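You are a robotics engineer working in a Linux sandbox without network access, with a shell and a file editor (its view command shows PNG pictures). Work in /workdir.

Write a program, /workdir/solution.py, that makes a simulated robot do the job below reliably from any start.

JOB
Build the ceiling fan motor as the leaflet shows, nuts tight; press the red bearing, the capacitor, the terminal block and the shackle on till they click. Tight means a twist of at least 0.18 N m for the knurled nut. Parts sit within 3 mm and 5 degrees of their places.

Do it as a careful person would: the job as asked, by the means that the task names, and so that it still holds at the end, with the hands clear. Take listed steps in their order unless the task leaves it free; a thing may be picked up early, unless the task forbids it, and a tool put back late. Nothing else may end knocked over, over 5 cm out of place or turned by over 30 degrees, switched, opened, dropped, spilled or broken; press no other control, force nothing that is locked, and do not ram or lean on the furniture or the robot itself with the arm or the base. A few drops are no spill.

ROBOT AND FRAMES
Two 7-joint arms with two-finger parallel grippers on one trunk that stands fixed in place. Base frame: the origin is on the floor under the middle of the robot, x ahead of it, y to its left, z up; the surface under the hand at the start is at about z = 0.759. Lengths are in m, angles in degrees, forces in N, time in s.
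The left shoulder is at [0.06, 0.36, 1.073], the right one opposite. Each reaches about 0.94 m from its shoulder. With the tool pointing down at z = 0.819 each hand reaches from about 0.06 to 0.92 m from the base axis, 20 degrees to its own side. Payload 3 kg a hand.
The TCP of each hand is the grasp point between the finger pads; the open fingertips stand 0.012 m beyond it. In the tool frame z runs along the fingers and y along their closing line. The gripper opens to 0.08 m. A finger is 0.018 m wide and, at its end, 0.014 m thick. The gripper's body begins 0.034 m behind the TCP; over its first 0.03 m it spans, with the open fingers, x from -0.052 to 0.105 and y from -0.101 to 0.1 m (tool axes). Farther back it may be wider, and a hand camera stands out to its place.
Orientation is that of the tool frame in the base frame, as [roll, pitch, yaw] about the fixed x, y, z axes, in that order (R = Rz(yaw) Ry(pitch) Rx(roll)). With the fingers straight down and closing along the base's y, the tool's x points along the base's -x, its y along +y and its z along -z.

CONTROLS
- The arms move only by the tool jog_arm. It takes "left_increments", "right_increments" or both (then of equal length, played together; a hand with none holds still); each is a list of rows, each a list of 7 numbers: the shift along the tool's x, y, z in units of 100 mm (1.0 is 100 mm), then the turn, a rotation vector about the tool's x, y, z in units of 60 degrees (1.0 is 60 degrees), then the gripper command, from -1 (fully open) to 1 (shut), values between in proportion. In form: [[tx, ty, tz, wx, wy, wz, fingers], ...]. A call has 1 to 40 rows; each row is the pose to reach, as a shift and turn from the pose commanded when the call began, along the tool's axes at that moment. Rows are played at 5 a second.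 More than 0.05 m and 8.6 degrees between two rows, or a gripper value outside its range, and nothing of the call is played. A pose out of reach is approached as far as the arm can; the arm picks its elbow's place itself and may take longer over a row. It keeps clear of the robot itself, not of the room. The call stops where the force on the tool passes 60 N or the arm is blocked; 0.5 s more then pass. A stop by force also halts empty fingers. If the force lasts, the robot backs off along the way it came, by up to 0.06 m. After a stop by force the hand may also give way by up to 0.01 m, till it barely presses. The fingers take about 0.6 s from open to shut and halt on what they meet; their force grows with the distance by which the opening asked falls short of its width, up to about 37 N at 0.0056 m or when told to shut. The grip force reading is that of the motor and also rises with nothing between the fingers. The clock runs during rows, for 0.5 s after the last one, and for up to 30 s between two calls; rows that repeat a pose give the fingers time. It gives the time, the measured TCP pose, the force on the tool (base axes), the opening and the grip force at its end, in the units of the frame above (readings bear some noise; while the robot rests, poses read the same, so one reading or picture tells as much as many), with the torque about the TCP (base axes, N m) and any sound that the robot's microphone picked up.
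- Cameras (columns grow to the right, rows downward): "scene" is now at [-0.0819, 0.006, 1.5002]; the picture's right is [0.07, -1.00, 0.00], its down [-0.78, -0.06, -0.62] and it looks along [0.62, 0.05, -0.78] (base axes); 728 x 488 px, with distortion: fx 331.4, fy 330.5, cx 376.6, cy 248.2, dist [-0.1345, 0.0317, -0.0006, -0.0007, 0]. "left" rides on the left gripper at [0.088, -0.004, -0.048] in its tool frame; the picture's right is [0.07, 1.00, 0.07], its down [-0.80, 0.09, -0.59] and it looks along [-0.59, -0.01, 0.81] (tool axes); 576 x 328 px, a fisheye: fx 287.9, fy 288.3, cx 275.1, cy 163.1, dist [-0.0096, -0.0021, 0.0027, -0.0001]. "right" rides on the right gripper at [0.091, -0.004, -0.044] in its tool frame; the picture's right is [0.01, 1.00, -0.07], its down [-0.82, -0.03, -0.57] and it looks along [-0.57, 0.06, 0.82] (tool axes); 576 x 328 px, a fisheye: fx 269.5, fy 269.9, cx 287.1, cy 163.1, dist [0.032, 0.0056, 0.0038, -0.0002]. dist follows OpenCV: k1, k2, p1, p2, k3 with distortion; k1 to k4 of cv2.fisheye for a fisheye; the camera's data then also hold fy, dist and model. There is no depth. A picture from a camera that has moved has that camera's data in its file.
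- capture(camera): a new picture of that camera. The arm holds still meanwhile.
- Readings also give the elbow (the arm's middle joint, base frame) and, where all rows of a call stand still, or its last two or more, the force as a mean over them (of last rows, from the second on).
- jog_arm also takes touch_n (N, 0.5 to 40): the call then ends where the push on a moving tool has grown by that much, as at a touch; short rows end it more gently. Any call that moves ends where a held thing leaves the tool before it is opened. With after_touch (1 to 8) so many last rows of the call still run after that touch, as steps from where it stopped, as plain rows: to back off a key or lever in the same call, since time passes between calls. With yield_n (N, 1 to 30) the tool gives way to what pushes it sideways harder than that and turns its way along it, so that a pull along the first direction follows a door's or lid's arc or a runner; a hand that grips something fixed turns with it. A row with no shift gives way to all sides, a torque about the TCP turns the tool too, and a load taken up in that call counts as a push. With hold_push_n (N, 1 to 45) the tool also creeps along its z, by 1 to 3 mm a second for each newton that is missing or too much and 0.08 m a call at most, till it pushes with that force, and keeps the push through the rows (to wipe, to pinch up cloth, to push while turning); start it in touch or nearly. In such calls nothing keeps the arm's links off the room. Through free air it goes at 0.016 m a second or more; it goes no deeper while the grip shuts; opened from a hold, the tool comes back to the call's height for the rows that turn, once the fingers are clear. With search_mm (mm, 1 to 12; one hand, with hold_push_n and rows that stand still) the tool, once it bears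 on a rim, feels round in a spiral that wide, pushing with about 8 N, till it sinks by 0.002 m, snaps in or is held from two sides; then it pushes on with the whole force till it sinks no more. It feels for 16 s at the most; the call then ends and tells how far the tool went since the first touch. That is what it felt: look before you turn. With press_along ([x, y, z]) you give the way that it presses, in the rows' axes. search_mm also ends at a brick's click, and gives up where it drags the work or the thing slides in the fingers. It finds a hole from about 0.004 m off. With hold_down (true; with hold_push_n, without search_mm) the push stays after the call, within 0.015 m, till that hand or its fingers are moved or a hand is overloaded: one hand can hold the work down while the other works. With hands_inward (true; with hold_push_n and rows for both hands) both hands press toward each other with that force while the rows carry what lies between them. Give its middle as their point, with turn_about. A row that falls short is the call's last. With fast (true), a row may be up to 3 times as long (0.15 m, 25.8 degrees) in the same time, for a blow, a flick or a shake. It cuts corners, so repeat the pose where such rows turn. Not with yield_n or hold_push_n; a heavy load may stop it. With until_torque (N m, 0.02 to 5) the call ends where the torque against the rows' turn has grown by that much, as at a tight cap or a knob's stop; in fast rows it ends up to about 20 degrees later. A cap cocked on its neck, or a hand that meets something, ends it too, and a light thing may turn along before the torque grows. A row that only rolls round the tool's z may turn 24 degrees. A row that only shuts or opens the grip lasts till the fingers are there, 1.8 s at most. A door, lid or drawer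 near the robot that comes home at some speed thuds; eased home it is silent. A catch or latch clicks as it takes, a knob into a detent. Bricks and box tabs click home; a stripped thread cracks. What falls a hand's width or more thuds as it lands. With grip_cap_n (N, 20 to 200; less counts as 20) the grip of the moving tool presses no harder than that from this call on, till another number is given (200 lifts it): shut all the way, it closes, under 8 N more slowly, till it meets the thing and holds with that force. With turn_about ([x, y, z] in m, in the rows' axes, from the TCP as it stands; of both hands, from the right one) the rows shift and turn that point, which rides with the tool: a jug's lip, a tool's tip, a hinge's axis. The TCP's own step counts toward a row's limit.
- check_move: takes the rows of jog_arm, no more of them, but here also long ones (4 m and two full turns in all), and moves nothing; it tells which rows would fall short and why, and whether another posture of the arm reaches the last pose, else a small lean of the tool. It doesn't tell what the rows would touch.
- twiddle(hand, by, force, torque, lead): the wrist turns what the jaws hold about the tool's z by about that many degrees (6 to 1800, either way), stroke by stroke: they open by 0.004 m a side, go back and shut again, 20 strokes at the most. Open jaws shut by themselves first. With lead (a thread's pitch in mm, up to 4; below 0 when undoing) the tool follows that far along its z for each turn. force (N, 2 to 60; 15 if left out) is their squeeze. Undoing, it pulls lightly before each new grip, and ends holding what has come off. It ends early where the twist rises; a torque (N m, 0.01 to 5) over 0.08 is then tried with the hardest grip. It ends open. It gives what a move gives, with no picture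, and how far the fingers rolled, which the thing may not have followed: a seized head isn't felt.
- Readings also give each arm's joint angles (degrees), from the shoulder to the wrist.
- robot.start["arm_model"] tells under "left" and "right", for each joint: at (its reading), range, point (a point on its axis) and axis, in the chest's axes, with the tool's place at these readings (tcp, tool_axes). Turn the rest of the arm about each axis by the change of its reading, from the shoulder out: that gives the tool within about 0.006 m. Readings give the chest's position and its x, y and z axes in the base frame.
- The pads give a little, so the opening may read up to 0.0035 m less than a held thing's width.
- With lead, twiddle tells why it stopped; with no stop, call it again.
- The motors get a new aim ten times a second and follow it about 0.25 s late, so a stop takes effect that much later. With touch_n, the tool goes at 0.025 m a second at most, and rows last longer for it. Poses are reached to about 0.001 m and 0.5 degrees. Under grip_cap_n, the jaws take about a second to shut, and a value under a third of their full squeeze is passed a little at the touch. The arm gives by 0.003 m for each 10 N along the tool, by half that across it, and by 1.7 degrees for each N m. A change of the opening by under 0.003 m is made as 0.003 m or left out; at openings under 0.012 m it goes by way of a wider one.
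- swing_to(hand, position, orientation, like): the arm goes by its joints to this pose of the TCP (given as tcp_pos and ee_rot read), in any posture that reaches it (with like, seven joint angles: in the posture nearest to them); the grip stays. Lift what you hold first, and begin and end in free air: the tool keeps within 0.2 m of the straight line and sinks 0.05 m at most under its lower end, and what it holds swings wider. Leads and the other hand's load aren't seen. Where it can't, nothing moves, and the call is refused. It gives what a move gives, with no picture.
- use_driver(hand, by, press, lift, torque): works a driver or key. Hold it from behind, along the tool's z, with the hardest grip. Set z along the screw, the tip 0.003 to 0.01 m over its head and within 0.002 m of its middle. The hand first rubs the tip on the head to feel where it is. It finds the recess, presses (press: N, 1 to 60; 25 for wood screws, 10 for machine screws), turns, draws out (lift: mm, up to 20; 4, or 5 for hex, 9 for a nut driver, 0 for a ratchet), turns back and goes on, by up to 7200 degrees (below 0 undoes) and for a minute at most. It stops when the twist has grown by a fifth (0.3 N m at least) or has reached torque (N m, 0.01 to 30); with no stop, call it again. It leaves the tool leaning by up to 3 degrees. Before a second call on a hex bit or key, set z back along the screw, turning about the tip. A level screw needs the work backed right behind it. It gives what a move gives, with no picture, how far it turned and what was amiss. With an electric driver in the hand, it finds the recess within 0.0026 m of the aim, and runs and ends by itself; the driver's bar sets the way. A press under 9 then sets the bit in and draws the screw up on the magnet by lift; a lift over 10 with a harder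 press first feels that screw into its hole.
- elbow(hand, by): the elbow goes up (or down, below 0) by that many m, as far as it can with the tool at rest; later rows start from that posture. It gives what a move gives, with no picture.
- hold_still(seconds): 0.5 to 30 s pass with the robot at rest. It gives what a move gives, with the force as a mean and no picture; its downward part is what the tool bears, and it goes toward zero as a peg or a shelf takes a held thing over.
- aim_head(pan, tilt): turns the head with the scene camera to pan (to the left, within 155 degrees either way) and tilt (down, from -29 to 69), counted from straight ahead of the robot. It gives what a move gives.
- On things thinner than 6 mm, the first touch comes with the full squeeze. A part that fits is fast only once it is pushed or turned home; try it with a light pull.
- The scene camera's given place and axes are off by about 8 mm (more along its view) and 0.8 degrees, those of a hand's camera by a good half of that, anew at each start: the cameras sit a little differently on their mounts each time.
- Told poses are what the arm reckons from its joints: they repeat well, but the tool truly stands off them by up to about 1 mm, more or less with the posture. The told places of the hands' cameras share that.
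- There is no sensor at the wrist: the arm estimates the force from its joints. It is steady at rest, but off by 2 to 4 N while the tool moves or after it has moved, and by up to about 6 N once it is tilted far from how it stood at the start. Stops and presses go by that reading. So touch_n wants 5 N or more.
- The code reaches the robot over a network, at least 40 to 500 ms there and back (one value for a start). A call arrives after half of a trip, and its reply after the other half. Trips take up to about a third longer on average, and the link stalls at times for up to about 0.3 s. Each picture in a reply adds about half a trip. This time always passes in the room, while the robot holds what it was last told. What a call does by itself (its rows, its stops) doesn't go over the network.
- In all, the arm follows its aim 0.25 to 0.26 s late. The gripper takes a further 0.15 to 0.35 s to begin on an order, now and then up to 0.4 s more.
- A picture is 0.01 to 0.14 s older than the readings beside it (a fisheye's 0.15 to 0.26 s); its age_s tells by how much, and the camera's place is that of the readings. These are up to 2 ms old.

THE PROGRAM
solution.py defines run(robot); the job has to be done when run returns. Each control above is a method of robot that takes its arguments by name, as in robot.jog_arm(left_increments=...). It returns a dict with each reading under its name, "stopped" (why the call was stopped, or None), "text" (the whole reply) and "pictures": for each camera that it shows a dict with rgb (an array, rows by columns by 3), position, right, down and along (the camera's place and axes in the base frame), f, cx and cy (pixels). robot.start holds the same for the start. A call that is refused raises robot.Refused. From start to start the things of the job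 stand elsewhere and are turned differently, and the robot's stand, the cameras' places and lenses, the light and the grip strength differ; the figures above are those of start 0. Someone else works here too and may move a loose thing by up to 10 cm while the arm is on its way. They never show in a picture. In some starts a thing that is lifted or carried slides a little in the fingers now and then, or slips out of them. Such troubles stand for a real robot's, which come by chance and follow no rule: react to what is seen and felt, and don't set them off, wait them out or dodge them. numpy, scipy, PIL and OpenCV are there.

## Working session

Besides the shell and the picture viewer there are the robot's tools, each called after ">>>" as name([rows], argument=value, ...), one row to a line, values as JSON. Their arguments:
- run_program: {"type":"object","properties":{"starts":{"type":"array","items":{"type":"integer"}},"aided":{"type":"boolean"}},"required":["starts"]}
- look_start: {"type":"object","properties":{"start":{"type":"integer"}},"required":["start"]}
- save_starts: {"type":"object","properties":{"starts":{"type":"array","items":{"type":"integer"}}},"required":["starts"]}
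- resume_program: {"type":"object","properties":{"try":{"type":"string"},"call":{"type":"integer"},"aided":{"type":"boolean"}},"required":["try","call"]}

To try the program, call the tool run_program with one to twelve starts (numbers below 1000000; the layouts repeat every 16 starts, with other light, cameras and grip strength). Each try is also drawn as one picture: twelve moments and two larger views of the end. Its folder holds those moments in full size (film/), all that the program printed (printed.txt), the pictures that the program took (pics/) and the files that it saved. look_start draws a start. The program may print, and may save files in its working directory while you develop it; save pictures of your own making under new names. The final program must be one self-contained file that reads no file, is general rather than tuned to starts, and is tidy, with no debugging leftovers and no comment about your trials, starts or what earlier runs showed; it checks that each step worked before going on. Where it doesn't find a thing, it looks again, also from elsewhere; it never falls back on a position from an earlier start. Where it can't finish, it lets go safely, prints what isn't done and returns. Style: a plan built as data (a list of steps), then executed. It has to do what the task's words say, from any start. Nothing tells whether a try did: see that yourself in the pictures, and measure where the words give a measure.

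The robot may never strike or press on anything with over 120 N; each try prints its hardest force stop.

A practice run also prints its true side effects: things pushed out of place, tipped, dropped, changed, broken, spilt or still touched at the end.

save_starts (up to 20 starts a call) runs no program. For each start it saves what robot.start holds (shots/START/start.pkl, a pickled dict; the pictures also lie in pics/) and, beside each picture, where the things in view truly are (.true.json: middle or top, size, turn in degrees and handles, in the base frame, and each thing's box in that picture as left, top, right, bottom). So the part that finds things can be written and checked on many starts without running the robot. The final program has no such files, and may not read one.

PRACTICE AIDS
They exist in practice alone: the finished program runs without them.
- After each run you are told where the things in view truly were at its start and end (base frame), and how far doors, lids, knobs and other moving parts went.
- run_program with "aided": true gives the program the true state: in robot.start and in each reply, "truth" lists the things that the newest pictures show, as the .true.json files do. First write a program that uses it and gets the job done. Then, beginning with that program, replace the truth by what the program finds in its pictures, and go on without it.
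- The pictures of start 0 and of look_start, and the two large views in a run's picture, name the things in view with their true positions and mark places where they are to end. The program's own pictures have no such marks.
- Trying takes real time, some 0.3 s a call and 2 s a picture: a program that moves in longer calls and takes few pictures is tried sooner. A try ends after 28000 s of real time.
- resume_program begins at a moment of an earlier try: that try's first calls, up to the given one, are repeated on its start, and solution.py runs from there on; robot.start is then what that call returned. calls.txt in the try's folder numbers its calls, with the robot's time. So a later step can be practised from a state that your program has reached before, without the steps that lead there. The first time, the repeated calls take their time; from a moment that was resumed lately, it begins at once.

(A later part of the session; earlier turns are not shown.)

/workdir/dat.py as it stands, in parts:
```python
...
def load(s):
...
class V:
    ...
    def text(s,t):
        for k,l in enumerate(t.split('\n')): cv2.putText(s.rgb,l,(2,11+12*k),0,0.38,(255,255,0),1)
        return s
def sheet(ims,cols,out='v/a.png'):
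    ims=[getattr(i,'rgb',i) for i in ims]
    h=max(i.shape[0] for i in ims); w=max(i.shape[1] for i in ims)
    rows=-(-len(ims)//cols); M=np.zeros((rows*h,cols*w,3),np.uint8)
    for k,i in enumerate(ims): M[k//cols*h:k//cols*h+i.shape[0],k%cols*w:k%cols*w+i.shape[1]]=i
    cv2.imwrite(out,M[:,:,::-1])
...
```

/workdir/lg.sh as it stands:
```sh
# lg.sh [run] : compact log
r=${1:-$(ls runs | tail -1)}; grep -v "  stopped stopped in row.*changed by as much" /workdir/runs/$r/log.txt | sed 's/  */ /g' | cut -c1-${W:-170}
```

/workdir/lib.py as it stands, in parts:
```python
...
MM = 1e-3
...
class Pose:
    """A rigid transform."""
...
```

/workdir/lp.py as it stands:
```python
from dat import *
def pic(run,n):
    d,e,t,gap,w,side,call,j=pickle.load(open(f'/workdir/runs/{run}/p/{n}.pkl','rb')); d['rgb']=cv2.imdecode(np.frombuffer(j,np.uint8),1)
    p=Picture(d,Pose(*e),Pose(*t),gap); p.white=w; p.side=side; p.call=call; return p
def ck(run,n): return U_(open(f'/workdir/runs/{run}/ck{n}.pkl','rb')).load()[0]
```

>>> run_program(starts=[1,2,3,4,5,6,7,8,9,10,11,15], aided=true)

```text
start 1: the program ran to its end; ended at 985 s after 596 calls; force stops 0; side effects: none; picture: runs/036_start1/film.png
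truly, at the start (base frame, m): rotor ring middle [0.698, -0.165, 0.777], turned -92.0 degrees; rewound stator middle [0.696, -0.336, 0.829], turned -92.0 degrees; brass spacer middle [0.577, -0.224, 0.774], turned -92.0 degrees; blue sealed bearing middle [0.578, -0.169, 0.774], turned -92.0 degrees; upper motor cover middle [0.59, 0.433, 0.788], turned -87.0 degrees; red fibre washer middle [0.681, 0.268, 0.779], turned -178.0 degrees; red fibre washer middle [0.688, 0.225, 0.779], turned -171.0 degrees; red fibre washer middle [0.637, 0.265, 0.779], turned -178.0 degrees; red fibre washer middle [0.635, 0.223, 0.779], turned -22.0 degrees; black nylon collar middle [0.469, -0.348, 0.776], turned -173.0 degrees; capacitor carrier middle [0.505, -0.162, 0.787], turned -92.0 degrees; red sealed bearing middle [0.58, -0.109, 0.774], turned -92.0 degrees; knurled nut middle [0.456, 0.184, 0.771], turned -115.0 degrees; knurled nut middle [0.584, 0.214, 0.781], turned 22.0 degrees; knurled nut middle [0.583, 0.273, 0.781], turned -131.0 degrees; knurled nut middle [0.518, 0.203, 0.781], turned 24.0 degrees
truly, at the end (base frame, m): rewound stator middle [0.591, 0.051, 0.847], turned -92.0 degrees; upper motor cover middle [0.59, 0.051, 0.832], turned -91.0 degrees; red fibre washer middle [0.681, 0.268, 0.779], turned -178.0 degrees; red fibre washer middle [0.688, 0.225, 0.779], turned -171.0 degrees; red fibre washer middle [0.637, 0.265, 0.779], turned -178.0 degrees; red fibre washer middle [0.635, 0.223, 0.779], turned -22.0 degrees; black nylon collar middle [0.59, 0.05, 0.858], turned -171.0 degrees; capacitor carrier middle [0.591, 0.05, 0.875], turned -90.0 degrees; knurled nut middle [0.456, 0.184, 0.771], turned -115.0 degrees; knurled nut middle [0.584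, 0.214, 0.781], turned 22.0 degrees; knurled nut middle [0.583, 0.273, 0.781], turned -131.0 degrees; knurled nut middle [0.518, 0.203, 0.781], turned 24.0 degrees; can capacitor middle [0.65, -0.496, 0.773], turned 97.0 degrees; terminal block middle [0.591, 0.088, 0.878], turned -90.0 degrees; hanging shackle middle [0.53, -0.357, 0.781], turned 38.0 degrees; wound stator middle [0.836, 0.412, 0.901], turned 130.0 degrees
lay in the rotor ring: the rotor ring did not go in
press on the terminal block: the terminal block is not home
press on the capacitor: there is no free view
press on the capacitor: there is no free view
press on the capacitor: there is no free view
Not done: press on the capacitor; set the carrier straight; press on the shackle; see that the carrier is still straight
sounds 144:snap 560:snap | notes [] | maxF 26 pics 118 cpu 117

start 2: the simulator could not run this start; take another

start 3: the simulator could not run this start; take another

start 4: the program ran to its end; ended at 1319 s after 669 calls; force stops 0; side effects: none; picture: runs/036_start4/film.png
truly, at the start (base frame, m): rotor ring middle [0.59, -0.154, 0.776], turned -91.0 degrees; rewound stator middle [0.59, -0.325, 0.828], turned -91.0 degrees; brass spacer middle [0.469, -0.214, 0.773], turned -91.0 degrees; blue sealed bearing middle [0.47, -0.159, 0.773], turned -91.0 degrees; upper motor cover middle [0.469, 0.43, 0.787], turned 66.0 degrees; red fibre washer middle [0.568, 0.255, 0.778], turned 179.0 degrees; red fibre washer middle [0.567, 0.206, 0.778], turned 179.0 degrees; red fibre washer middle [0.521, 0.259, 0.778], turned 167.0 degrees; red fibre washer middle [0.524, 0.204, 0.778], turned -15.0 degrees; black nylon collar middle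 [0.426, -0.297, 0.775], turned -26.0 degrees; capacitor carrier middle [0.397, -0.153, 0.786], turned -91.0 degrees; red sealed bearing middle [0.471, -0.099, 0.773], turned -91.0 degrees; knurled nut middle [0.444, 0.259, 0.78], turned -102.0 degrees; knurled nut middle [0.471, 0.19, 0.78], turned 110.0 degrees; knurled nut middle [0.348, 0.129, 0.77], turned -99.0 degrees; knurled nut middle [0.402, 0.243, 0.78], turned 107.0 degrees
truly, at the end (base frame, m): rewound stator middle [0.48, 0.06, 0.846], turned -92.0 degrees; upper motor cover middle [0.48, 0.061, 0.83], turned 89.0 degrees; red fibre washer middle [0.568, 0.255, 0.778], turned 179.0 degrees; red fibre washer middle [0.567, 0.206, 0.778], turned 179.0 degrees; red fibre washer middle [0.521, 0.259, 0.778], turned 167.0 degrees; red fibre washer middle [0.524, 0.204, 0.778], turned -15.0 degrees; black nylon collar middle [0.48, 0.06, 0.856], turned -21.0 degrees; capacitor carrier middle [0.48, 0.06, 0.874], turned -85.0 degrees; knurled nut middle [0.444, 0.259, 0.78], turned -102.0 degrees; knurled nut middle [0.471, 0.19, 0.78], turned 110.0 degrees; knurled nut middle [0.348, 0.129, 0.77], turned -99.0 degrees; knurled nut middle [0.402, 0.243, 0.78], turned 107.0 degrees; can capacitor middle [0.384, -0.373, 0.781], turned -125.0 degrees; terminal block middle [0.477, 0.098, 0.878], turned 95.0 degrees; hanging shackle middle [0.497, -0.335, 0.78], turned -1.0 degrees; wound stator middle [0.722, 0.425, 0.9], turned 130.0 degrees
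lay in the rotor ring: the right arm did not get through (stopped in row 4 (right hand): the held thing left the tool; the commanded pose is now the measured one)
press on the terminal block: the terminal block would not come to lie right
press on the terminal block: the terminal block is not home
press on the terminal block: the terminal block is not home
Not done: press on the terminal block; press on the capacitor; set the carrier straight; press on the shackle; see that the carrier is still straight
sounds 155:snap | notes ['212:SLID 0.33 (-0.1 0.1 5.5) 0.00 0.11', '460:SLID 0.57 (0.1 -0.0 0.5) -1.39 0.44'] | maxF 52 pics 139 cpu 132

start 5: the program ran to its end; ended at 1173 s after 708 calls; force stops 0; side effects: none; picture: runs/036_start5/film.png
truly, at the start (base frame, m): rotor ring middle [0.674, -0.283, 0.768], turned -90.0 degrees; rewound stator middle [0.676, -0.454, 0.82], turned -90.0 degrees; brass spacer middle [0.554, -0.345, 0.765], turned -90.0 degrees; blue sealed bearing middle [0.554, -0.29, 0.765], turned -90.0 degrees; upper motor cover middle [0.547, 0.272, 0.778], turned 56.0 degrees; red fibre washer middle [0.657, 0.14, 0.768], turned -166.0 degrees; red fibre washer middle [0.657, 0.093, 0.768], turned -166.0 degrees; red fibre washer middle [0.604, 0.136, 0.768], turned -173.0 degrees; red fibre washer middle [0.615, 0.092, 0.768], turned -3.0 degrees; black nylon collar middle [0.497, -0.508, 0.767], turned -103.0 degrees; capacitor carrier middle [0.481, -0.285, 0.778], turned -90.0 degrees; red sealed bearing middle [0.554, -0.23, 0.765], turned -90.0 degrees; knurled nut middle [0.538, 0.129, 0.771], turned -110.0 degrees; knurled nut middle [0.431, 0.051, 0.762], turned 91.0 degrees; knurled nut middle [0.425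, 0.13, 0.762], turned 76.0 degrees; knurled nut middle [0.427, -0.033, 0.762], turned 93.0 degrees
truly, at the end (base frame, m): rewound stator middle [0.56, -0.07, 0.838], turned -90.0 degrees; upper motor cover middle [0.56, -0.07, 0.823], turned 0.0 degrees; red fibre washer middle [0.657, 0.14, 0.768], turned -166.0 degrees; red fibre washer middle [0.657, 0.093, 0.768], turned -166.0 degrees; red fibre washer middle [0.604, 0.136, 0.768], turned -173.0 degrees; red fibre washer middle [0.615, 0.092, 0.768], turned -3.0 degrees; capacitor carrier middle [0.56, -0.07, 0.866], turned -89.0 degrees; knurled nut middle [0.538, 0.129, 0.771], turned -110.0 degrees; knurled nut middle [0.431, 0.051, 0.762], turned 91.0 degrees; knurled nut middle [0.425, 0.13, 0.762], turned 76.0 degrees; knurled nut middle [0.427, -0.033, 0.762], turned 93.0 degrees; can capacitor middle [0.48, -0.39, 0.784], turned -106.0 degrees; terminal block middle [0.505, -0.311, 0.777], turned -169.0 degrees; hanging shackle middle [0.554, -0.416, 0.772], turned -87.0 degrees; wound stator middle [0.796, 0.298, 0.892], turned 131.0 degrees; motor parts board middle [0.599, -0.366, 0.765], turned -90.0 degrees
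press on the terminal block: the terminal block would not come to lie right
press on the terminal block: the terminal block would not come to lie right
press on the terminal block: the terminal block would not come to lie right
Not done: press on the terminal block; press on the capacitor; set the carrier straight; press on the shackle; see that the carrier is still straight
sounds 155:snap | notes ['244:missing blue bearing [np.float64(0.00011'] | maxF 19 pics 147 cpu 138

start 6: the program did not end by itself; ended at 121 s after 108 calls; force stops 0; side effects: none; picture: runs/036_start6/film.png
truly, at the start (base frame, m): rotor ring middle [0.56, -0.182, 0.774], turned -85.0 degrees; rewound stator middle [0.579, -0.352, 0.826], turned -85.0 degrees; brass spacer middle [0.447, -0.256, 0.772], turned -85.0 degrees; blue sealed bearing middle [0.442, -0.202, 0.771], turned -85.0 degrees; upper motor cover middle [0.343, 0.379, 0.785], turned 120.0 degrees; red fibre washer middle [0.484, 0.224, 0.775], turned 166.0 degrees; red fibre washer middle [0.49, 0.178, 0.775], turned -13.0 degrees; red fibre washer middle [0.444, 0.218, 0.775], turned -175.0 degrees; red fibre washer middle [0.45, 0.171, 0.775], turned 17.0 degrees; black nylon collar middle [0.327, -0.316, 0.771], turned 7.0 degrees; capacitor carrier middle [0.368, -0.204, 0.785], turned -85.0 degrees; red sealed bearing middle [0.436, -0.142, 0.771], turned -85.0 degrees; knurled nut middle [0.27, 0.22, 0.769], turned 117.0 degrees; knurled nut middle [0.368, 0.239, 0.778], turned 91.0 degrees; knurled nut middle [0.288, 0.026, 0.769], turned 180.0 degrees; knurled nut middle [0.312, 0.171, 0.778], turned -163.0 degrees
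truly, at the end (base frame, m): rotor ring middle [0.56, -0.182, 0.774], turned -85.0 degrees; rewound stator middle [0.579, -0.352, 0.826], turned -85.0 degrees; brass spacer middle [0.447, -0.256, 0.772], turned -85.0 degrees; blue sealed bearing middle [0.442, -0.202, 0.771], turned -85.0 degrees; upper motor cover middle [0.343, 0.379, 0.785], turned 120.0 degrees; red fibre washer middle [0.484, 0.224, 0.775], turned 166.0 degrees; red fibre washer middle [0.49, 0.178, 0.775], turned -13.0 degrees; red fibre washer middle [0.444, 0.218, 0.775], turned -175.0 degrees; red fibre washer middle [0.45, 0.171, 0.775], turned 17.0 degrees; black nylon collar middle [0.327, -0.316, 0.771], turned 7.0 degrees; capacitor carrier middle [0.368, -0.204, 0.785], turned -85.0 degrees; red sealed bearing middle [0.436, -0.142, 0.771], turned -85.0 degrees; knurled nut middle [0.27, 0.22, 0.769], turned 117.0 degrees; knurled nut middle [0.368, 0.239, 0.778], turned 91.0 degrees; knurled nut middle [0.288, 0.026, 0.769], turned 180.0 degrees; knurled nut middle [0.312, 0.171, 0.778], turned -163.0 degrees

start 7: the program ran to its end; ended at 774 s after 453 calls; force stops 0; side effects: none; picture: runs/036_start7/film.png
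truly, at the start (base frame, m): rotor ring middle [0.555, -0.267, 0.767], turned -93.0 degrees; rewound stator middle [0.551, -0.438, 0.819], turned -93.0 degrees; brass spacer middle [0.433, -0.325, 0.765], turned -93.0 degrees; blue sealed bearing middle [0.435, -0.27, 0.764], turned -93.0 degrees; upper motor cover middle [0.434, 0.312, 0.779], turned 158.0 degrees; red fibre washer middle [0.519, 0.158, 0.769], turned -23.0 degrees; red fibre washer middle [0.516, 0.111, 0.769], turned -156.0 degrees; red fibre washer middle [0.48, 0.164, 0.769], turned 175.0 degrees; red fibre washer middle [0.476, 0.118, 0.769], turned 175.0 degrees; black nylon collar middle [0.324, -0.468, 0.766], turned -120.0 degrees; capacitor carrier middle [0.362, -0.262, 0.778], turned -93.0 degrees; red sealed bearing middle [0.438, -0.21, 0.764], turned -93.0 degrees; knurled nut middle [0.395, 0.17, 0.771], turned -49.0 degrees; knurled nut middle [0.404, 0.123, 0.771], turned 113.0 degrees; knurled nut middle [0.332, 0.188, 0.771], turned -41.0 degrees; knurled nut middle [0.321, 0.112, 0.771], turned -112.0 degrees
truly, at the end (base frame, m): rotor ring middle [0.45, -0.051, 0.802], turned -68.0 degrees; rewound stator middle [0.447, -0.045, 0.845], turned -71.0 degrees; brass spacer middle [0.449, -0.05, 0.822], turned -83.0 degrees; blue sealed bearing middle [0.441, -0.033, 0.896], turned -93.0 degrees; upper motor cover middle [0.434, 0.312, 0.779], turned 158.0 degrees; red fibre washer middle [0.519, 0.158, 0.769], turned -23.0 degrees; red fibre washer middle [0.516, 0.111, 0.769], turned -156.0 degrees; red fibre washer middle [0.48, 0.164, 0.769], turned 175.0 degrees; red fibre washer middle [0.476, 0.118, 0.769], turned 175.0 degrees; black nylon collar middle [0.323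, -0.468, 0.766], turned -120.0 degrees; capacitor carrier middle [0.362, -0.262, 0.778], turned -93.0 degrees; red sealed bearing middle [0.449, -0.051, 0.782], turned -89.0 degrees; knurled nut middle [0.395, 0.17, 0.771], turned -49.0 degrees; knurled nut middle [0.404, 0.123, 0.771], turned 113.0 degrees; knurled nut middle [0.332, 0.188, 0.771], turned -41.0 degrees; knurled nut middle [0.321, 0.112, 0.771], turned -112.0 degrees
slide on the blue bearing: the right arm did not get through (stopped in row 9 (right hand): the held thing left the tool; the commanded pose is now the measured one)
slide on the blue bearing: the right arm did not get through (stopped in row 9 (right hand): the held thing left the tool; the commanded pose is now the measured one)
slide on the blue bearing: the blue bearing is not to be seen
Not done: slide on the blue bearing; put on the upper cover; put on washer 1; put on washer 2; put on washer 3; put on washer 4; put on nut 1; put on nut 2; put on nut 3; put on nut 4; tighten the nuts; slide on the collar; slide on the carrier; press on the terminal block; press on the capacitor; set the carrier straight; press on the shackle; see that the carrier is still straight
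sounds 168:snap | notes [] | maxF 44 pics 98 cpu 111

start 8: the simulator could not run this start; take another

start 9: the program ran to its end; ended at 881 s after 554 calls; force stops 6, the hardest at 72 N; side effects: none; picture: runs/036_start9/film.png
truly, at the start (base frame, m): rotor ring middle [0.598, -0.233, 0.785], turned -96.0 degrees; rewound stator middle [0.584, -0.403, 0.837], turned -96.0 degrees; brass spacer middle [0.472, -0.283, 0.783], turned -96.0 degrees; blue sealed bearing middle [0.478, -0.228, 0.782], turned -96.0 degrees; upper motor cover middle [0.56, 0.339, 0.797], turned -144.0 degrees; red fibre washer middle [0.626, 0.172, 0.787], turned 141.0 degrees; red fibre washer middle [0.614, 0.126, 0.787], turned 145.0 degrees; red fibre washer middle [0.576, 0.178, 0.787], turned -177.0 degrees; red fibre washer middle [0.572, 0.132, 0.787], turned -179.0 degrees; black nylon collar middle [0.449, -0.461, 0.784], turned 114.0 degrees; capacitor carrier middle [0.406, -0.216, 0.796], turned -96.0 degrees; red sealed bearing middle [0.484, -0.169, 0.782], turned -96.0 degrees; knurled nut middle [0.519, 0.196, 0.789], turned -10.0 degrees; knurled nut middle [0.502, 0.142, 0.789], turned -22.0 degrees; knurled nut middle [0.424, 0.225, 0.789], turned 74.0 degrees; knurled nut middle [0.379, 0.049, 0.78], turned 178.0 degrees
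truly, at the end (base frame, m): rotor ring middle [0.506, -0.013, 0.82], turned -94.0 degrees; rewound stator middle [0.515, -0.007, 0.861], turned -146.0 degrees; brass spacer middle [0.506, -0.013, 0.839], turned -147.0 degrees; blue sealed bearing middle [0.532, 0.005, 0.902], turned -161.0 degrees; upper motor cover middle [0.56, 0.339, 0.797], turned -144.0 degrees; red fibre washer middle [0.626, 0.172, 0.787], turned 141.0 degrees; red fibre washer middle [0.614, 0.126, 0.787], turned 145.0 degrees; red fibre washer middle [0.576, 0.178, 0.787], turned -177.0 degrees; red fibre washer middle [0.572, 0.132, 0.787], turned -179.0 degrees; black nylon collar middle [0.449, -0.461, 0.784], turned 114.0 degrees; capacitor carrier middle [0.406, -0.216, 0.796], turned -96.0 degrees; red sealed bearing middle [0.507, -0.012, 0.8], turned -94.0 degrees; knurled nut middle [0.519, 0.196, 0.789], turned -10.0 degrees; knurled nut middle [0.502, 0.142, 0.789], turned -22.0 degrees; knurled nut middle [0.424, 0.225, 0.789], turned 74.0 degrees; knurled nut middle [0.379, 0.049, 0.78], turned 178.0 degrees
lay in the rotor ring: the rotor ring did not go in
slide on the blue bearing: the right arm did not get through (stopped in row 7 (right hand): the force on the tool passed its limit at 72 N (the readings are from after the stop); the commanded pose is now the measured one)
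slide on the blue bearing: the blue bearing is not to be seen
slide on the blue bearing: the blue bearing is not to be seen
Not done: slide on the blue bearing; put on the upper cover; put on washer 1; put on washer 2; put on washer 3; put on washer 4; put on nut 1; put on nut 2; put on nut 3; put on nut 4; tighten the nuts; slide on the collar; slide on the carrier; press on the terminal block; press on the capacitor; set the carrier straight; press on the shackle; see that the carrier is still straight
sounds 163:snap | notes ['428:NOTE swing off (0.5 -0.8 -0.3 0.2 0.9 -0', '430:motor not seen 0.19', '485:missing nut [np.float64(0.05785894067992'] | maxF 39 pics 115 cpu 132

start 10: the simulator could not run this start; take another

start 11: the simulator could not run this start; take another

start 15: the program ran to its end; ended at 795 s after 472 calls; force stops 1, the hardest at 83 N; side effects: none; picture: runs/036_start15/film.png
truly, at the start (base frame, m): rotor ring middle [0.617, -0.188, 0.78], turned -83.0 degrees; rewound stator middle [0.641, -0.358, 0.832], turned -83.0 degrees; brass spacer middle [0.506, -0.265, 0.778], turned -83.0 degrees; blue sealed bearing middle [0.499, -0.211, 0.777], turned -83.0 degrees; upper motor cover middle [0.382, 0.423, 0.791], turned -65.0 degrees; red fibre washer middle [0.524, 0.234, 0.78], turned 34.0 degrees; red fibre washer middle [0.528, 0.19, 0.78], turned -153.0 degrees; red fibre washer middle [0.485, 0.231, 0.78], turned -174.0 degrees; red fibre washer middle [0.49, 0.186, 0.78], turned -174.0 degrees; black nylon collar middle [0.425, -0.452, 0.779], turned -29.0 degrees; capacitor carrier middle [0.426, -0.214, 0.791], turned -83.0 degrees; red sealed bearing middle [0.492,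 -0.151, 0.777], turned -83.0 degrees; knurled nut middle [0.437, 0.219, 0.783], turned 174.0 degrees; knurled nut middle [0.431, 0.158, 0.783], turned 71.0 degrees; knurled nut middle [0.384, 0.207, 0.783], turned 119.0 degrees; knurled nut middle [0.324, 0.206, 0.775], turned -81.0 degrees
truly, at the end (base frame, m): rotor ring middle [0.478, 0.005, 0.815], turned -71.0 degrees; rewound stator middle [0.481, -0.004, 0.856], turned -55.0 degrees; brass spacer middle [0.478, 0.006, 0.834], turned -52.0 degrees; blue sealed bearing middle [0.486, -0.026, 0.902], turned -71.0 degrees; upper motor cover middle [0.382, 0.423, 0.791], turned -65.0 degrees; red fibre washer middle [0.524, 0.234, 0.78], turned 34.0 degrees; red fibre washer middle [0.528, 0.19, 0.78], turned -153.0 degrees; red fibre washer middle [0.485, 0.231, 0.78], turned -174.0 degrees; red fibre washer middle [0.49, 0.186, 0.78], turned -174.0 degrees; black nylon collar middle [0.425, -0.452, 0.779], turned -29.0 degrees; capacitor carrier middle [0.426, -0.214, 0.791], turned -83.0 degrees; knurled nut middle [0.437, 0.219, 0.783], turned 174.0 degrees; knurled nut middle [0.431, 0.158, 0.783], turned 71.0 degrees; knurled nut middle [0.384, 0.207, 0.783], turned 119.0 degrees; knurled nut middle [0.324, 0.206, 0.775], turned -81.0 degrees; can capacitor middle [0.411, -0.329, 0.796], turned -45.0 degrees
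slide on the blue bearing: the right arm did not get through (stopped in row 9 (right hand): the force on the tool passed its limit at 83 N (the readings are from after the stop); the commanded pose is now the measured one)
slide on the blue bearing: the blue bearing is not to be seen
slide on the blue bearing: the blue bearing is not to be seen
Not done: slide on the blue bearing; put on the upper cover; put on washer 1; put on washer 2; put on washer 3; put on washer 4; put on nut 1; put on nut 2; put on nut 3; put on nut 4; tighten the nuts; slide on the collar; slide on the carrier; press on the terminal block; press on the capacitor; set the carrier straight; press on the shackle; see that the carrier is still straight
sounds 163:snap | notes ['345:NOTE swing off (0.6 0.2 -0.4 0.2 -1.0 -0', '350:motor not seen 0.16', '359:missing nut [np.float64(0.02261128367859', '409:motor not seen 0.17', '418:NOTE swing off (-5.2 -0.2 5.2 -0.1 -0.3 '] | maxF 43 pics 108 cpu 126
```

```bash
cd /workdir; ls runs | tail -14; free -m; cat /sys/fs/cgroup/memory.max /sys/fs/cgroup/memory.peak 2>/dev/null; cat /sys/fs/cgroup/memory.events 2>/dev/null; tail -5 runs/036_start6/printed.txt; tail -4 runs/036_start6/log.txt | cut -c1-150; for s in 2 3 8 10 11; do ls runs/036_start$s 2>/dev/null | head -3; tail -1 runs/036_start$s/log.txt 2>/dev/null | cut -c1-120; done; df -h /workdir | tail -1
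```

```text
034_start0
035_start0
036_start1
036_start10
036_start11
036_start15
036_start2
036_start3
036_start4
036_start5
036_start6
036_start7
036_start8
036_start9
               total        used        free      shared  buff/cache   available
Mem:            3984         291        3781          13          72        3693
Swap:              0           0           0
 108  121 p33 found carrier (368.2 -203.7 784.8) tilt 0.00 [0.59, 0.05, 0.09, 0.04, 0.04]
 108  121 p33 found stator (578.8 -352.5 826.1) tilt 0.00 [0.41, 0.03, 0.04, 0.06, 0.02]
 108  121 p33 found blue bearing (441.3 -202.0 771.4) tilt 0.00 [0.76, 0.19]
 108  121 p33 found red bearing (435.8 -142.3 771.4) tilt 0.00 [0.74, 0.11, 0.08, 0.12, 0.1]
log.txt
p
pics
 109  132 p33 found terminal block (434.7 -461.8 774.9) tilt 157.69 [0.5, 0.12, 0.06, 0.19, 0.18]
log.txt
p
pics
 105  130 p33 found carrier (397.0 -216.0 779.1) tilt 0.00 [0.65, 0.05, 0.03, 0.07, 0.04]
log.txt
p
pics
 111  145 p33 found red bearing (429.3 -98.1 766.6) tilt 0.00 [0.71, 0.08, 0.08, 0.1, 0.07]
log.txt
p
pics
 112  137 p33 found terminal block (331.7 -311.5 787.2) tilt 90.00 [0.46, 0.26, 0.17, 0.2, 0.06]
log.txt
p
pics
 106  155 p32 found carrier (498.4 -192.3 787.1) tilt 3.88 [0.63, 0.05, 0.03, 0.02, 0.06]
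/dev/vda        252G  3.5G   78G   5% /
```

```bash
cd /workdir && for s in 7 15; do echo == $s; W=140 sh lg.sh 036_start$s | awk '/==== done 2 /{f=1} f' | grep -vE "hover|looks|gripped| at \(|in hand|found|examine" | head -38; done
```

```text
== 7
 176 287 p44 ==== done 2 press in the red bearing q [[38, 15, -1, 138, 1, 27, 59], [-2, -8, -3, 139, -1, 49, -5]]
 183 298 p46 plan rotor ring right cost 2.16 pitch 0.00 open 28.50 yaws -322.33 -302.27 tilts 0.00 0.00 rise 5.50
 198 325 p49 lower 7 (0.2 -0.1 1.3) F (-0.4 -2.0 -2.0) 
 209 342 p51 inspect 0.83 0.84 (0.0 -0.1 -0.3) tilt 0.14 yaw -0.23 TRUE d[-0.1, -0.6, 0.6] yaw -72.0 tilt 0 z [0.794, 0.81]
 209 342 p51 motor 0.58 0.17 (450.0 -50.4 800.8) -2.16
 209 342 p51 ==== done 3 lay in the rotor ring q [[43, 7, -4, 140, 2, 33, 60], [-2, -8, -3, 139, -1, 49, -5]]
 216 354 p53 plan stator right cost 0.30 pitch 0.00 open 31.00 yaws -322.33 -322.56 tilts 0.00 0.00 rise 0.00
 238 395 p56 lower 7 (0.1 -0.2 1.0) F (-1.2 0.0 -12.9) 
 249 411 p58 inspect 0.55 0.54 (0.2 0.0 0.7) tilt 0.21 yaw -0.01 TRUE d[-0.1, 0.4, 0.2] yaw -92.0 tilt 0 z [0.778, 0.898]
 249 411 p58 motor 0.54 0.18 (450.0 -50.4 800.8) -2.36
 249 411 p58 guide red bearing (0.0 0.0 0.0) 0.00
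 249 411 p58 ==== done 4 stand the stator in the bearing q [[34, 6, 4, 136, -1, 38, -79], [-2, -8, -3, 139, -1, 49, -5]]
 256 423 p60 plan brass spacer right cost 4.34 pitch 15.00 open 40.00 yaws -312.33 -312.57 tilts 15.00 15.00 rise 42.61
 271 454 p63 lower 7 (-0.0 0.3 0.5) F (1.0 -1.3 -0.5) 
 282 471 p65 inspect 0.41 0.40 (-0.4 0.4 1.2) tilt 3.78 yaw -0.17 TRUE d[0.3, -0.0, -0.5] yaw -96.0 tilt 0 z [0.808, 0.819]
 282 471 p65 motor 0.53 0.20 (450.2 -50.1 800.8) -2.25
 282 471 p65 guide stator (0.1 0.1 0.0) 0.01
 282 471 p65 ==== done 5 slide on the brass spacer q [[39, 7, 0, 139, 0, 34, 40], [-2, -8, -3, 139, -1, 49, -5]]
 289 483 p67 plan blue bearing right cost 3.93 pitch 15.00 open 52.00 yaws -312.33 -312.46 tilts 15.00 15.00 rise 32.11
 300 502 p69 stopped stopped in row 9 (right hand): the held thing left the tool; the commanded pose is now the measured one (468.9 -155.3 8
 300 502 p69 TROUBLE slide on the blue bearing the right arm did not get through (stopped in row 9 (right hand): the held thing left the too
 307 513 p71 inspect 0.02 0.03 (3.2 -6.2 -0.6) tilt 12.23 yaw 1.05 TRUE d[-3.1, 5.2, -41.1] yaw -93.0 tilt 0 z [0.777, 0.787]
 307 513 p71 motor 0.51 0.17 (450.0 -50.4 800.8) -2.21
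 307 513 p71 guide stator (-0.1 -0.1 0.0) -0.11
 323 542 p76 plan blue bearing right cost 4.45 pitch 15.00 open 52.00 yaws -272.33 -272.53 tilts 15.00 15.00 rise 32.11
 342 576 p79 lower 20 (0.7 0.6 41.8) F (-0.2 -2.0 0.5) 
 344 580 p79 lower 20 (0.6 0.2 41.7) F (0.5 -0.5 1.5) 
 346 584 p79 lower 20 (0.3 -0.3 41.7) F (0.7 -0.8 0.6) 
 348 588 p79 lower 20 (-0.5 0.1 41.8) F (0.7 0.1 0.1) 
 350 593 p79 lower 20 (0.4 0.1 41.7) F (-0.3 -1.1 1.2) 
 352 597 p79 lower 20 (-0.2 -0.7 41.5) F (-1.8 -0.8 -0.9) 
 354 602 p79 lower 20 (-0.3 -0.1 41.4) F (-1.0 -3.5 1.4) 
 356 606 p79 lower 20 (0.2 0.8 41.5) F (-0.4 1.1 0.4) 
 358 610 p79 lower 20 (0.5 -0.1 41.3) F (0.2 -2.4 0.7) 
 360 614 p79 lower 20 (-0.4 -0.1 41.0) F (-0.9 0.2 1.4) 
 362 619 p79 lower 20 (0.1 0.2 40.8) F (-0.5 -2.3 -0.2) 
 364 623 p79 lower 20 (-0.2 0.6 40.8) F (-0.8 -0.4 1.8) 
 366 628 p79 lower 20 (1.5 0.4 40.7) F (-0.8 -0.6 1.2) 
== 15
 172 258 p44 ==== done 2 press in the red bearing q [[40, 21, 3, 127, -2, 33, -103], [-14, -14, -1, 144, 0, 51, -14]]
 178 269 p46 plan rotor ring right cost 3.27 pitch 0.00 open 28.50 yaws -273.38 -263.38 tilts 0.00 0.00 rise 5.50
 196 305 p49 lower 7 (0.0 0.2 1.4) F (0.2 0.9 -1.5) 
 206 322 p51 inspect 0.82 0.82 (-0.4 0.4 -0.6) tilt 0.07 yaw 0.16 TRUE d[0.6, 0.3, 1.1] yaw -73.0 tilt 0 z [0.807, 0.823]
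 206 322 p51 motor 0.66 0.18 (476.6 8.5 813.5) 6.60
 206 322 p51 ==== done 3 lay in the rotor ring q [[42, 14, 0, 127, 0, 39, 55], [-14, -14, -1, 144, 0, 51, -14]]
 213 335 p53 plan stator right cost 5.65 pitch 0.00 open 31.00 yaws -323.38 -323.32 tilts 0.00 0.00 rise 0.00
 234 378 p56 lower 7 (-0.2 -0.5 0.9) F (-0.6 -0.1 -5.8) 
 245 394 p58 inspect 0.52 0.52 (-0.1 -0.3 0.6) tilt 0.28 yaw 0.06 TRUE d[0.3, 0.7, 0.5] yaw -83.0 tilt 0 z [0.791, 0.91]
 245 394 p58 motor 0.56 0.19 (476.6 8.5 813.5) 6.41
 245 394 p58 guide red bearing (0.0 0.0 0.0) 0.00
 245 394 p58 ==== done 4 stand the stator in the bearing q [[40, 12, 1, 125, 0, 42, -85], [-14, -14, -1, 144, 0, 51, -14]]
 251 404 p60 plan brass spacer right cost 3.76 pitch 0.00 open 40.00 yaws -313.38 -313.26 tilts 0.00 0.00 rise 42.74
 266 438 p63 lower 7 (0.6 -0.0 0.9) F (-2.3 0.6 1.4) 
 278 458 p65 inspect 0.33 0.33 (-0.2 0.0 -0.9) tilt 0.79 yaw 0.13 TRUE d[0.5, 0.7, 1.9] yaw -82.0 tilt 0 z [0.821, 0.832]
 278 458 p65 motor 0.55 0.17 (476.5 8.6 813.5) 6.67
 278 458 p65 guide stator (0.1 0.1 0.0) 0.17
 278 458 p65 ==== done 5 slide on the brass spacer q [[44, 14, -2, 127, 1, 39, 14], [-14, -14, -1, 144, 0, 51, -14]]
 285 472 p67 plan blue bearing right cost 3.39 pitch 0.00 open 52.00 yaws -313.38 -312.83 tilts 0.00 0.00 rise 32.24
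 301 503 p70 lower 20 (0.9 0.3 42.0) F (-1.4 0.9 -0.1) 
 303 507 p70 lower 20 (0.2 0.2 41.9) F (-0.1 1.3 -0.2) 
 305 512 p70 lower 20 (0.3 -0.1 41.7) F (1.3 0.1 -0.8) 
 307 516 p70 lower 20 (0.1 0.2 41.7) F (0.6 1.0 -0.7) 
 309 521 p70 lower 20 (-0.4 -0.2 41.3) F (0.0 0.3 -0.5) 
 311 525 p70 lower 20 (-0.2 0.4 41.3) F (0.6 1.9 -1.2) 
 313 530 p70 lower 20 (0.4 -0.3 41.3) F (1.3 1.1 0.8) 
 315 534 p70 lower 20 (-0.2 0.6 41.0) F (-0.2 0.6 0.0) 
 317 538 p70 lower 20 (0.2 -0.4 41.0) F (-0.8 -0.3 -0.3) 
 319 543 p70 lower 20 (-0.3 0.5 40.8) F (-1.6 1.0 -1.2) 
 321 548 p70 lower 20 (0.4 -0.3 40.5) F (0.7 -1.0 -0.6) 
 323 552 p70 lower 20 (-0.2 0.3 40.3) F (-0.5 2.2 -1.6) 
 325 557 p70 lower 20 (0.1 -0.8 40.2) F (-0.4 0.5 -1.9) 
 327 561 p70 lower 20 (-0.6 0.7 40.0) F (-2.0 1.3 -0.9) 
 329 566 p70 lower 20 (1.4 0.3 40.3) F (-1.7 0.2 -0.3) 
 331 570 p70 lower 20 (1.4 0.8 40.2) F (-1.0 1.2 0.0) 
 333 575 p70 lower 20 (0.8 0.4 40.1) F (0.4 0.3 -0.4) 
 335 579 p70 lower 20 (-1.0 0.1 40.2) F (-0.4 1.6 -0.7) 
 337 583 p70 lower 20 (0.1 0.1 40.1) F (0.5 -0.8 -0.8) 
```

```bash
cd /workdir && cat > sec.sh <<'E'
# sec.sh run fromstep [lines]: compact log after a step
W=${W:-150} sh /workdir/lg.sh $1 | awk "/==== done $2 /{f=1;next} f" | grep -vE "hover|looks| at \(|in hand|guide |  *motor 0" | sed 's/ q \[\[.*//; s/TRUE d/T/; s/terminal //; s/ change.*//' | awk '{k=$4; if(k=="lower"||k=="press"){n++; if(n>3){last=$0; next}} else {if(n>3) print "  ..." n " " last; n=0} print}' | head -${3:-40}
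E
echo == 1; sh sec.sh 036_start1 2 16; sh sec.sh 036_start1 5 12;  sh sec.sh 036_start1 18 32; echo == 5;  sh sec.sh 036_start5 18 16
```

```text
== 1
 158 271 p44 examine rotor ring 0.64 (698.1 -164.9 775.8) tilt 0.00 yaw 0.58
 158 271 p44 plan rotor ring right cost 11.33 pitch 0.00 open 28.50 yaws -251.70 -251.78 tilts 0.00 0.00 rise 5.50
 164 281 p45 gripped True 11.00 11.50 (0.1 -0.3 0.1)
 174 296 p47 lower 7 (0.6 0.1 2.3) F (3.9 0.9 1.3) 
 176 299 p47 lower 7 (0.0 0.0 2.7) F (0.0 0.1 -3.2) 
 178 302 p47 lower 7 (-0.4 0.1 2.9) F (0.1 0.1 -3.5) 
  ...21  217 370 p47 lower 7 (0.4 0.3 2.8) F (0.9 0.6 -4.4) 
 220 375 p47 TROUBLE lay in the rotor ring the rotor ring did not go in ['attempt', 'do', 'fetch', 'insert']
 227 386 p49 examine rotor ring 0.59 (698.5 -165.0 775.8) tilt 0.00 yaw -0.13
 227 386 p49 plan rotor ring right cost 11.37 pitch 0.00 open 28.50 yaws -281.70 -271.78 tilts 0.00 0.00 rise 5.50
 239 406 p52 gripped True 11.00 11.50 (-0.4 0.0 1.3)
 248 419 p54 lower 7 (-0.3 -0.5 1.5) F (1.8 -1.9 -2.9) 
 258 432 p56 inspect 0.80 0.79 (-0.2 0.1 -0.1) tilt 0.33 yaw -0.01 T[0.1, 0.3, 1.2] yaw -82.0 tilt 0 z [0.804, 0.82]
 258 432 p56 ==== done 3 lay in the rotor ring
 264 443 p58 examine stator 0.34 (696.0 -336.4 829.0) tilt 0.00 yaw -0.15
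 264 443 p58 plan stator right cost 12.43 pitch 0.00 open 31.00 yaws -321.70 -321.81 tilts 0.00 0.00 rise 0.00
 332 552 p72 examine blue bearing 0.71 (578.2 -169.2 772.8) tilt 0.00 yaw 0.98
 332 552 p72 plan blue bearing right cost 10.02 pitch 0.00 open 52.00 yaws -311.70 -311.35 tilts 0.00 0.00 rise 32.20
 340 565 p73 gripped True 33.40 35.00 (0.1 0.0 0.6)
 350 583 p75 lower 20 (0.9 0.8 8.7) F (-1.1 -2.8 14.6) 
 360 597 p77 inspect 0.47 0.50 (0.6 0.3 40.3) tilt 0.90 yaw 1.86 T[0.4, -0.1, 0.9] yaw -92.0 tilt 1 z [0.868, 0.879]
 366 612 p77 press -0.70 36.18 
 367 613 p77 press 0.10 34.78 
 368 614 p77 press 0.80 33.58 
  ...31  396 648 p77 press 25.40 0.98 
 406 664 p79 inspect 0.46 0.47 (0.5 -0.4 0.3) tilt 1.60 yaw 0.22 T[0.7, 0.6, 0.9] yaw -91.0 tilt 0 z [0.829, 0.839]
 406 664 p79 ==== done 6 slide on the blue bearing
 414 677 p81 examine upper cover 0.72 (590.7 432.7 788.4) tilt 0.00 yaw 2.92
 526 874 p106 examine block 0.53 (596.3 -386.8 776.7) tilt 0.00 yaw 162.37
 526 874 p106 plan block right cost 11.83 pitch 0.00 open 48.40 yaws -17.63 -270.11 tilts 0.00 0.00 rise 0.00
 532 887 p107 gripped True 31.20 31.40 (-0.7 -0.2 0.1)
 546 909 p109 lower 7 (-0.3 0.6 0.8) F (3.1 2.0 0.7) 
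 556 923 p111 carrier 0.41 (0.5 0.2 -0.1) yaw 2.39 lean -1.50 T[0.4, -0.2, 1.9] yaw -90.0 tilt 3 z [0.863, 0.889]
 556 923 p111 inspect 0.48 0.48 (-1.0 0.4 3.7) tilt 1.57 yaw -0.04 TRUE none
 556 923 p111 carrier 0.41 (0.5 -0.0 -0.1) yaw 2.67 lean -1.50 T[0.4, -0.2, 1.9] yaw -90.0 tilt 3 z [0.863, 0.889]
 560 932 p111 ~ ['heard: snap']
 560 932 p111 press 5.80 0.88 heard: snap
 568 943 p113 carrier 0.43 (0.1 -0.4 0.3) yaw 1.96 lean -3.00 T[0.8, -0.8, 1.4] yaw -90.0 tilt 2 z [0.863, 0.888]
 568 943 p113 inspect 0.37 0.38 (-1.3 0.1 3.0) tilt 2.93 yaw -0.51 TRUE none
 568 943 p113 carrier 0.44 (0.4 -0.6 -0.2) yaw 2.12 lean -3.00 T[0.7, -0.8, 1.9] yaw -90.0 tilt 2 z [0.863, 0.888]
 568 943 p113 TROUBLE press on the block the terminal block is not home ['attempt', 'do']
 572 953 p113 press 6.50 1.38 
 579 962 p115 carrier 0.43 (0.6 -0.7 -0.6) yaw 2.20 lean 1.50 T[0.5, -0.7, 1.4] yaw -90.0 tilt 0 z [0.864, 0.886]
 579 962 p115 inspect 0.40 0.42 (-0.1 0.6 0.5) tilt 1.75 yaw -0.92 TRUE none
 579 962 p115 carrier 0.42 (0.2 -0.3 0.9) yaw 1.39 lean -1.50 T[0.7, -0.8, -0.1] yaw -90.0 tilt 0 z [0.864, 0.886]
 579 962 p115 ==== done 19 press on the block
 582 969 p116 TROUBLE press on the capacitor there is no free view ['attempt', 'do', 'fetch', 'examine', 'views']
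 585 972 p117 TROUBLE press on the capacitor there is no free view ['attempt', 'do', 'fetch', 'examine', 'views']
 588 975 p118 TROUBLE press on the capacitor there is no free view ['attempt', 'do', 'fetch', 'examine', 'views']
 596 985 p118 END [('lower housing', [590.1, 51.1, 822.1])]
== 5
 442 712 p101 examine block 0.54 (426.5 -545.1 760.3) tilt 90.00 yaw 30.32
 442 712 p101 plan block right cost 2.91 pitch 75.00 open 48.00 yaws -329.72 -329.72 tilts 15.00 15.00 rise 0.89
 448 723 p102 gripped True 32.00 31.00 (-0.1 0.1 0.7)
 453 732 p103 lower 7 (-1.2 0.2 11.6) F (2.5 -1.8 1.3) 
 464 745 p105 examine block 0.62 (504.2 -309.9 777.8) tilt 90.00 yaw 4.24
 464 745 p105 found nut (512.0 -407.9 765.3) tilt 82.87 [0.13, 0.13, 0.32, 0.08, 0.17]
 464 745 p105 plan block right cost 21.43 pitch 60.00 open 48.40 yaws -149.57 0.00 tilts 30.00 60.00 rise 4.47
 470 759 p106 gripped True 31.00 31.40 (-0.2 0.1 0.5)
 476 771 p107 lower 7 (0.5 0.3 10.7) F (0.3 -5.7 4.1) 
 486 786 p109 examine block 0.61 (505.2 -309.9 775.9) tilt 90.00 yaw 19.39
 486 786 p109 plan block right cost 19.60 pitch 60.00 open 48.40 yaws -180.94 -315.00 tilts 30.00 60.00 rise 4.47
 492 798 p110 gripped True 31.00 31.40 (0.7 -0.1 -0.1)
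 497 808 p111 lower 7 (-0.6 -0.4 11.4) F (1.9 -7.4 3.2) 
 507 822 p113 examine block 0.64 (504.4 -310.5 777.9) tilt 90.00 yaw 13.07
 507 822 p113 plan block right cost 26.31 pitch 60.00 open 48.40 yaws -135.48 0.00 tilts 30.00 60.00 rise 4.47
 513 834 p114 gripped True 31.00 31.40 (0.2 0.1 0.1)
```

```bash
cd /workdir && echo == 4; sh sec.sh 036_start4 18 42; echo == 9; sh sec.sh 036_start9 2 10; grep -h "done 1 \|done 7 \|END" runs/036_start*/log.txt | cut -c1-40 | head -3; ls -l --time-style=full-iso runs/036_start{1,5,15}/ck{1,5,7,18}.pkl runs/036_start{1,4,5,7,9,15}/log.txt 2>/dev/null | awk '{print $7,$9}' | cut -c1-8,19-
```

```text
== 4
 482 956 p112 examine block 0.53 (452.2 -353.3 776.2) tilt 180.00 yaw -28.00
 482 956 p112 plan block right cost 5.13 pitch 165.00 open 53.00 yaws -358.00 -358.00 tilts 15.00 15.00 rise 0.00
 488 971 p113 gripped True 35.50 36.00 (0.4 0.2 0.3)
 493 981 p114 lower 7 (0.3 -0.3 2.2) F (-0.9 -0.8 6.3) 
 503 998 p116 examine block 0.55 (498.5 -234.7 776.2) tilt 180.00 yaw -27.49
 503 998 p116 plan block right cost 4.02 pitch 180.00 open 53.00 yaws -357.49 -357.49 tilts 0.00 0.00 rise 0.00
 509 1014 p117 gripped True 35.70 36.00 (0.0 0.5 0.4)
 514 1022 p118 lower 7 (0.4 0.0 1.8) F (-0.9 0.0 4.1) 
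 525 1040 p120 examine block 0.56 (497.6 -234.2 776.2) tilt 180.00 yaw -27.66
 525 1040 p120 plan block right cost 4.03 pitch 165.00 open 35.00 yaws -297.66 -297.66 tilts 15.00 15.00 rise 0.00
 531 1056 p121 gripped True 18.10 18.00 (-0.3 -0.0 0.5)
 536 1064 p122 lower 7 (0.5 -0.4 1.8) F (-0.5 -0.5 4.5) 
 547 1083 p124 examine block 0.63 (498.5 -236.5 776.2) tilt 90.00 yaw 26.81
 547 1083 p124 plan block right cost 5.48 pitch 75.00 open 48.00 yaws -28.65 -28.65 tilts 15.00 15.00 rise 0.00
 554 1099 p125 gripped True 31.90 31.00 (-0.1 0.0 0.2)
 559 1108 p126 lower 7 (0.5 0.1 1.9) F (0.0 -1.6 1.7) 
 562 1113 p126 TROUBLE press on the block the terminal block would not come to lie right ['attempt', 'do', 'fetch']
 570 1127 p128 examine block 0.51 (499.6 -234.9 776.2) tilt 0.00 yaw 151.77
 570 1127 p128 plan block right cost 9.05 pitch 0.00 open 48.40 yaws -208.23 -271.27 tilts 0.00 0.00 rise 0.00
 576 1138 p130 carrier 0.49 (0.1 0.5 -0.6) yaw 0.30 lean 1.50 T[0.2, -0.2, 0.8] yaw -91.0 tilt 0 z [0.863, 0.884]
 582 1157 p131 gripped True 30.90 31.40 (-0.1 -0.3 0.3)
 592 1177 p133 lower 7 (-0.1 0.3 1.1) F (0.0 -0.3 1.9) 
 602 1194 p135 carrier 0.41 (0.1 -1.1 1.0) yaw 0.19 lean 0.00 T[0.2, 0.3, -0.8] yaw -91.0 tilt 0 z [0.863, 0.884]
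 602 1194 p135 inspect 0.38 0.39 (-1.1 -0.3 1.6) tilt 1.13 yaw 0.20 TRUE none
 602 1194 p135 carrier 0.40 (0.2 0.1 -0.2) yaw 0.59 lean 3.00 T[0.1, -0.6, 0.4] yaw -91.0 tilt 0 z [0.863, 0.884]
 606 1206 p135 press 7.70 1.45 
 607 1208 p135 press 9.20 1.25 
 608 1209 p135 press 11.70 0.55 
  ...17  622 1231 p135 press 50.40 0.05 
 631 1246 p137 carrier 0.39 (-0.1 -0.5 -0.2) yaw 1.95 lean 3.00 T[0.4, 0.0, 0.4] yaw -89.0 tilt 0 z [0.863, 0.884]
 631 1246 p137 inspect 0.42 0.43 (-0.1 -0.7 0.9) tilt 1.49 yaw 0.31 TRUE none
 631 1246 p137 carrier 0.39 (-0.0 -1.6 1.0) yaw 1.70 lean 0.00 T[0.5, 0.7, -0.8] yaw -89.0 tilt 0 z [0.863, 0.884]
 631 1246 p137 TROUBLE press on the block the terminal block is not home ['attempt', 'do']
 635 1259 p137 press 7.00 1.45 
 636 1260 p137 press 9.20 1.25 
 637 1262 p137 press 12.10 0.95 
  ...18  652 1286 p137 press 51.60 0.05 
 661 1301 p139 carrier 0.37 (0.3 -0.9 0.0) yaw 6.09 lean 0.00 T[0.2, -0.0, 0.2] yaw -85.0 tilt 0 z [0.863, 0.884]
 661 1301 p139 inspect 0.34 0.35 (-0.8 -0.3 2.3) tilt 4.10 yaw -0.29 TRUE none
 661 1301 p139 carrier 0.40 (0.2 -0.2 -0.2) yaw 7.09 lean 3.00 T[-0.0, -0.7, 0.4] yaw -85.0 tilt 0 z [0.863, 0.884]
 661 1301 p139 TROUBLE press on the block the terminal block is not home ['attempt', 'do']
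 669 1319 p139 END [('lower housing', [479.8, 60.8, 821.6])]
== 9
 177 246 p46 examine rotor ring 0.70 (598.5 -232.1 784.2) tilt 0.00 yaw 0.46
 177 246 p46 plan rotor ring right cost 3.10 pitch 0.00 open 28.50 yaws -285.63 -265.46 tilts 0.00 0.00 rise 5.50
 183 258 p47 gripped True 11.20 11.50 (0.1 -0.5 -0.3)
 192 271 p49 lower 7 (-0.5 -0.6 3.8) F (-1.3 1.5 -4.6) 
 194 274 p49 stopped stopped in row 5 (right hand): the force on the tool passed its limit at 60 N (the readings are from after the stop); the command
 194 274 p49 lower 7 (-0.2 -0.4 3.2) F (-0.7 2.7 -8.3) 
 196 278 p49 lower 7 (-0.3 -0.4 2.4) F (-5.2 -1.5 5.4) 
 198 281 p49 lower 7 (0.1 0.1 2.4) F (-2.4 3.6 -4.9) 
  ...6  204 294 p49 lower 7 (-0.7 -0.5 2.5) F (-0.2 3.4 -3.6) 
 206 297 p49 stopped stopped in row 4 (right hand): the force on the tool passed its limit at 60 N (the readings are from after the stop); the command
  99  120 p31 ==== done 1 find the parts
 445  737 p88 ==== done 7 put on the upp
 596  985 p118 END [('lower housing', [5
00:58:47 runs/036_start1/ck1.pkl
01:24:54 runs/036_start1/ck18.pkl
01:16:56 runs/036_start1/ck5.pkl
01:22:22 runs/036_start1/ck7.pkl
01:27:31 runs/036_start1/log.txt
01:08:23 runs/036_start15/ck1.pkl
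01:14:19 runs/036_start15/ck5.pkl
01:23:36 runs/036_start15/log.txt
01:32:21 runs/036_start4/log.txt
00:59:04 runs/036_start5/ck1.pkl
01:18:30 runs/036_start5/ck18.pkl
01:12:02 runs/036_start5/ck5.pkl
01:15:48 runs/036_start5/ck7.pkl
01:27:33 runs/036_start5/log.txt
01:21:20 runs/036_start7/log.txt
01:27:17 runs/036_start9/log.txt
```

```bash
cd /workdir && cat > t25.py <<'E'
from lp import *
ims=[]
for r,n,c,h in [(4,111,(452,-353,776),22),(4,112,(452,-353,776),22),(4,119,(498,-234,776),22),(4,120,(498,-234,776),22),(4,123,(498,-236,776),22),(4,124,(498,-236,776),22),(4,127,(499,-235,776),22),(4,128,(499,-235,776),22),(5,100,(426,-545,760),22),(5,101,(426,-545,760),22),(1,105,(596,-387,777),22),(1,106,(596,-387,777),22),(5,104,(485,-290,770),75),(5,105,(485,-290,770),75),(5,108,(505,-310,776),22),(5,109,(505,-310,776),22),(4,115,(498,-200,770),150),(4,116,(498,-200,770),150)]:
    ims.append(V(pic('036_start%d'%r,n),np.array(c)*MM,h*MM,250,1.2).text('%d/%d'%(r,n)))
sheet(ims,6)
for s in range(16):
    d=pickle.load(open(f'data/s{s}.pkl','rb')); B=Pose(*pickle.load(open('data/B.pkl','rb'))[s])
    print(s,[(t['name'].split()[-1],t['tilt'],round((t['foot_top_z'][0]-B.pos[2])/MM)) for t in d['truth'].values() if t['name'].split()[-1] in ('block','ring','shackle','capacitor','collar') and 'tilt' in t])
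E
python t25.py
```

```text
0 [('ring', 0, -42), ('collar', 21, -53), ('capacitor', 90, -42)]
1 [('ring', 0, -42), ('collar', 0, -42), ('capacitor', 90, -56), ('block', 0, -42)]
2 [('ring', 0, -42), ('collar', 0, -42)]
3 [('ring', 0, -42), ('collar', 20, -53), ('capacitor', 90, -42)]
4 [('ring', 0, -42), ('collar', 0, -42)]
5 [('ring', 0, -41), ('collar', 0, -41), ('capacitor', 0, -41)]
6 [('ring', 0, -42), ('collar', 30, -51)]
7 [('ring', 0, -43), ('collar', 0, -43), ('capacitor', 90, -43), ('block', 0, -43), ('shackle', 90, -43)]
8 [('ring', 0, -41), ('collar', 0, -41)]
9 [('ring', 0, -42), ('collar', 0, -42), ('capacitor', 90, -42)]
10 [('ring', 0, -42), ('collar', 0, -42)]
11 [('ring', 0, -42), ('collar', 0, -42), ('capacitor', 90, -42)]
12 [('ring', 0, -42), ('collar', 20, -52)]
13 [('ring', 0, -43), ('collar', 0, -43)]
14 [('ring', 0, -42), ('collar', 0, -42)]
15 [('ring', 0, -41), ('collar', 0, -41)]
```

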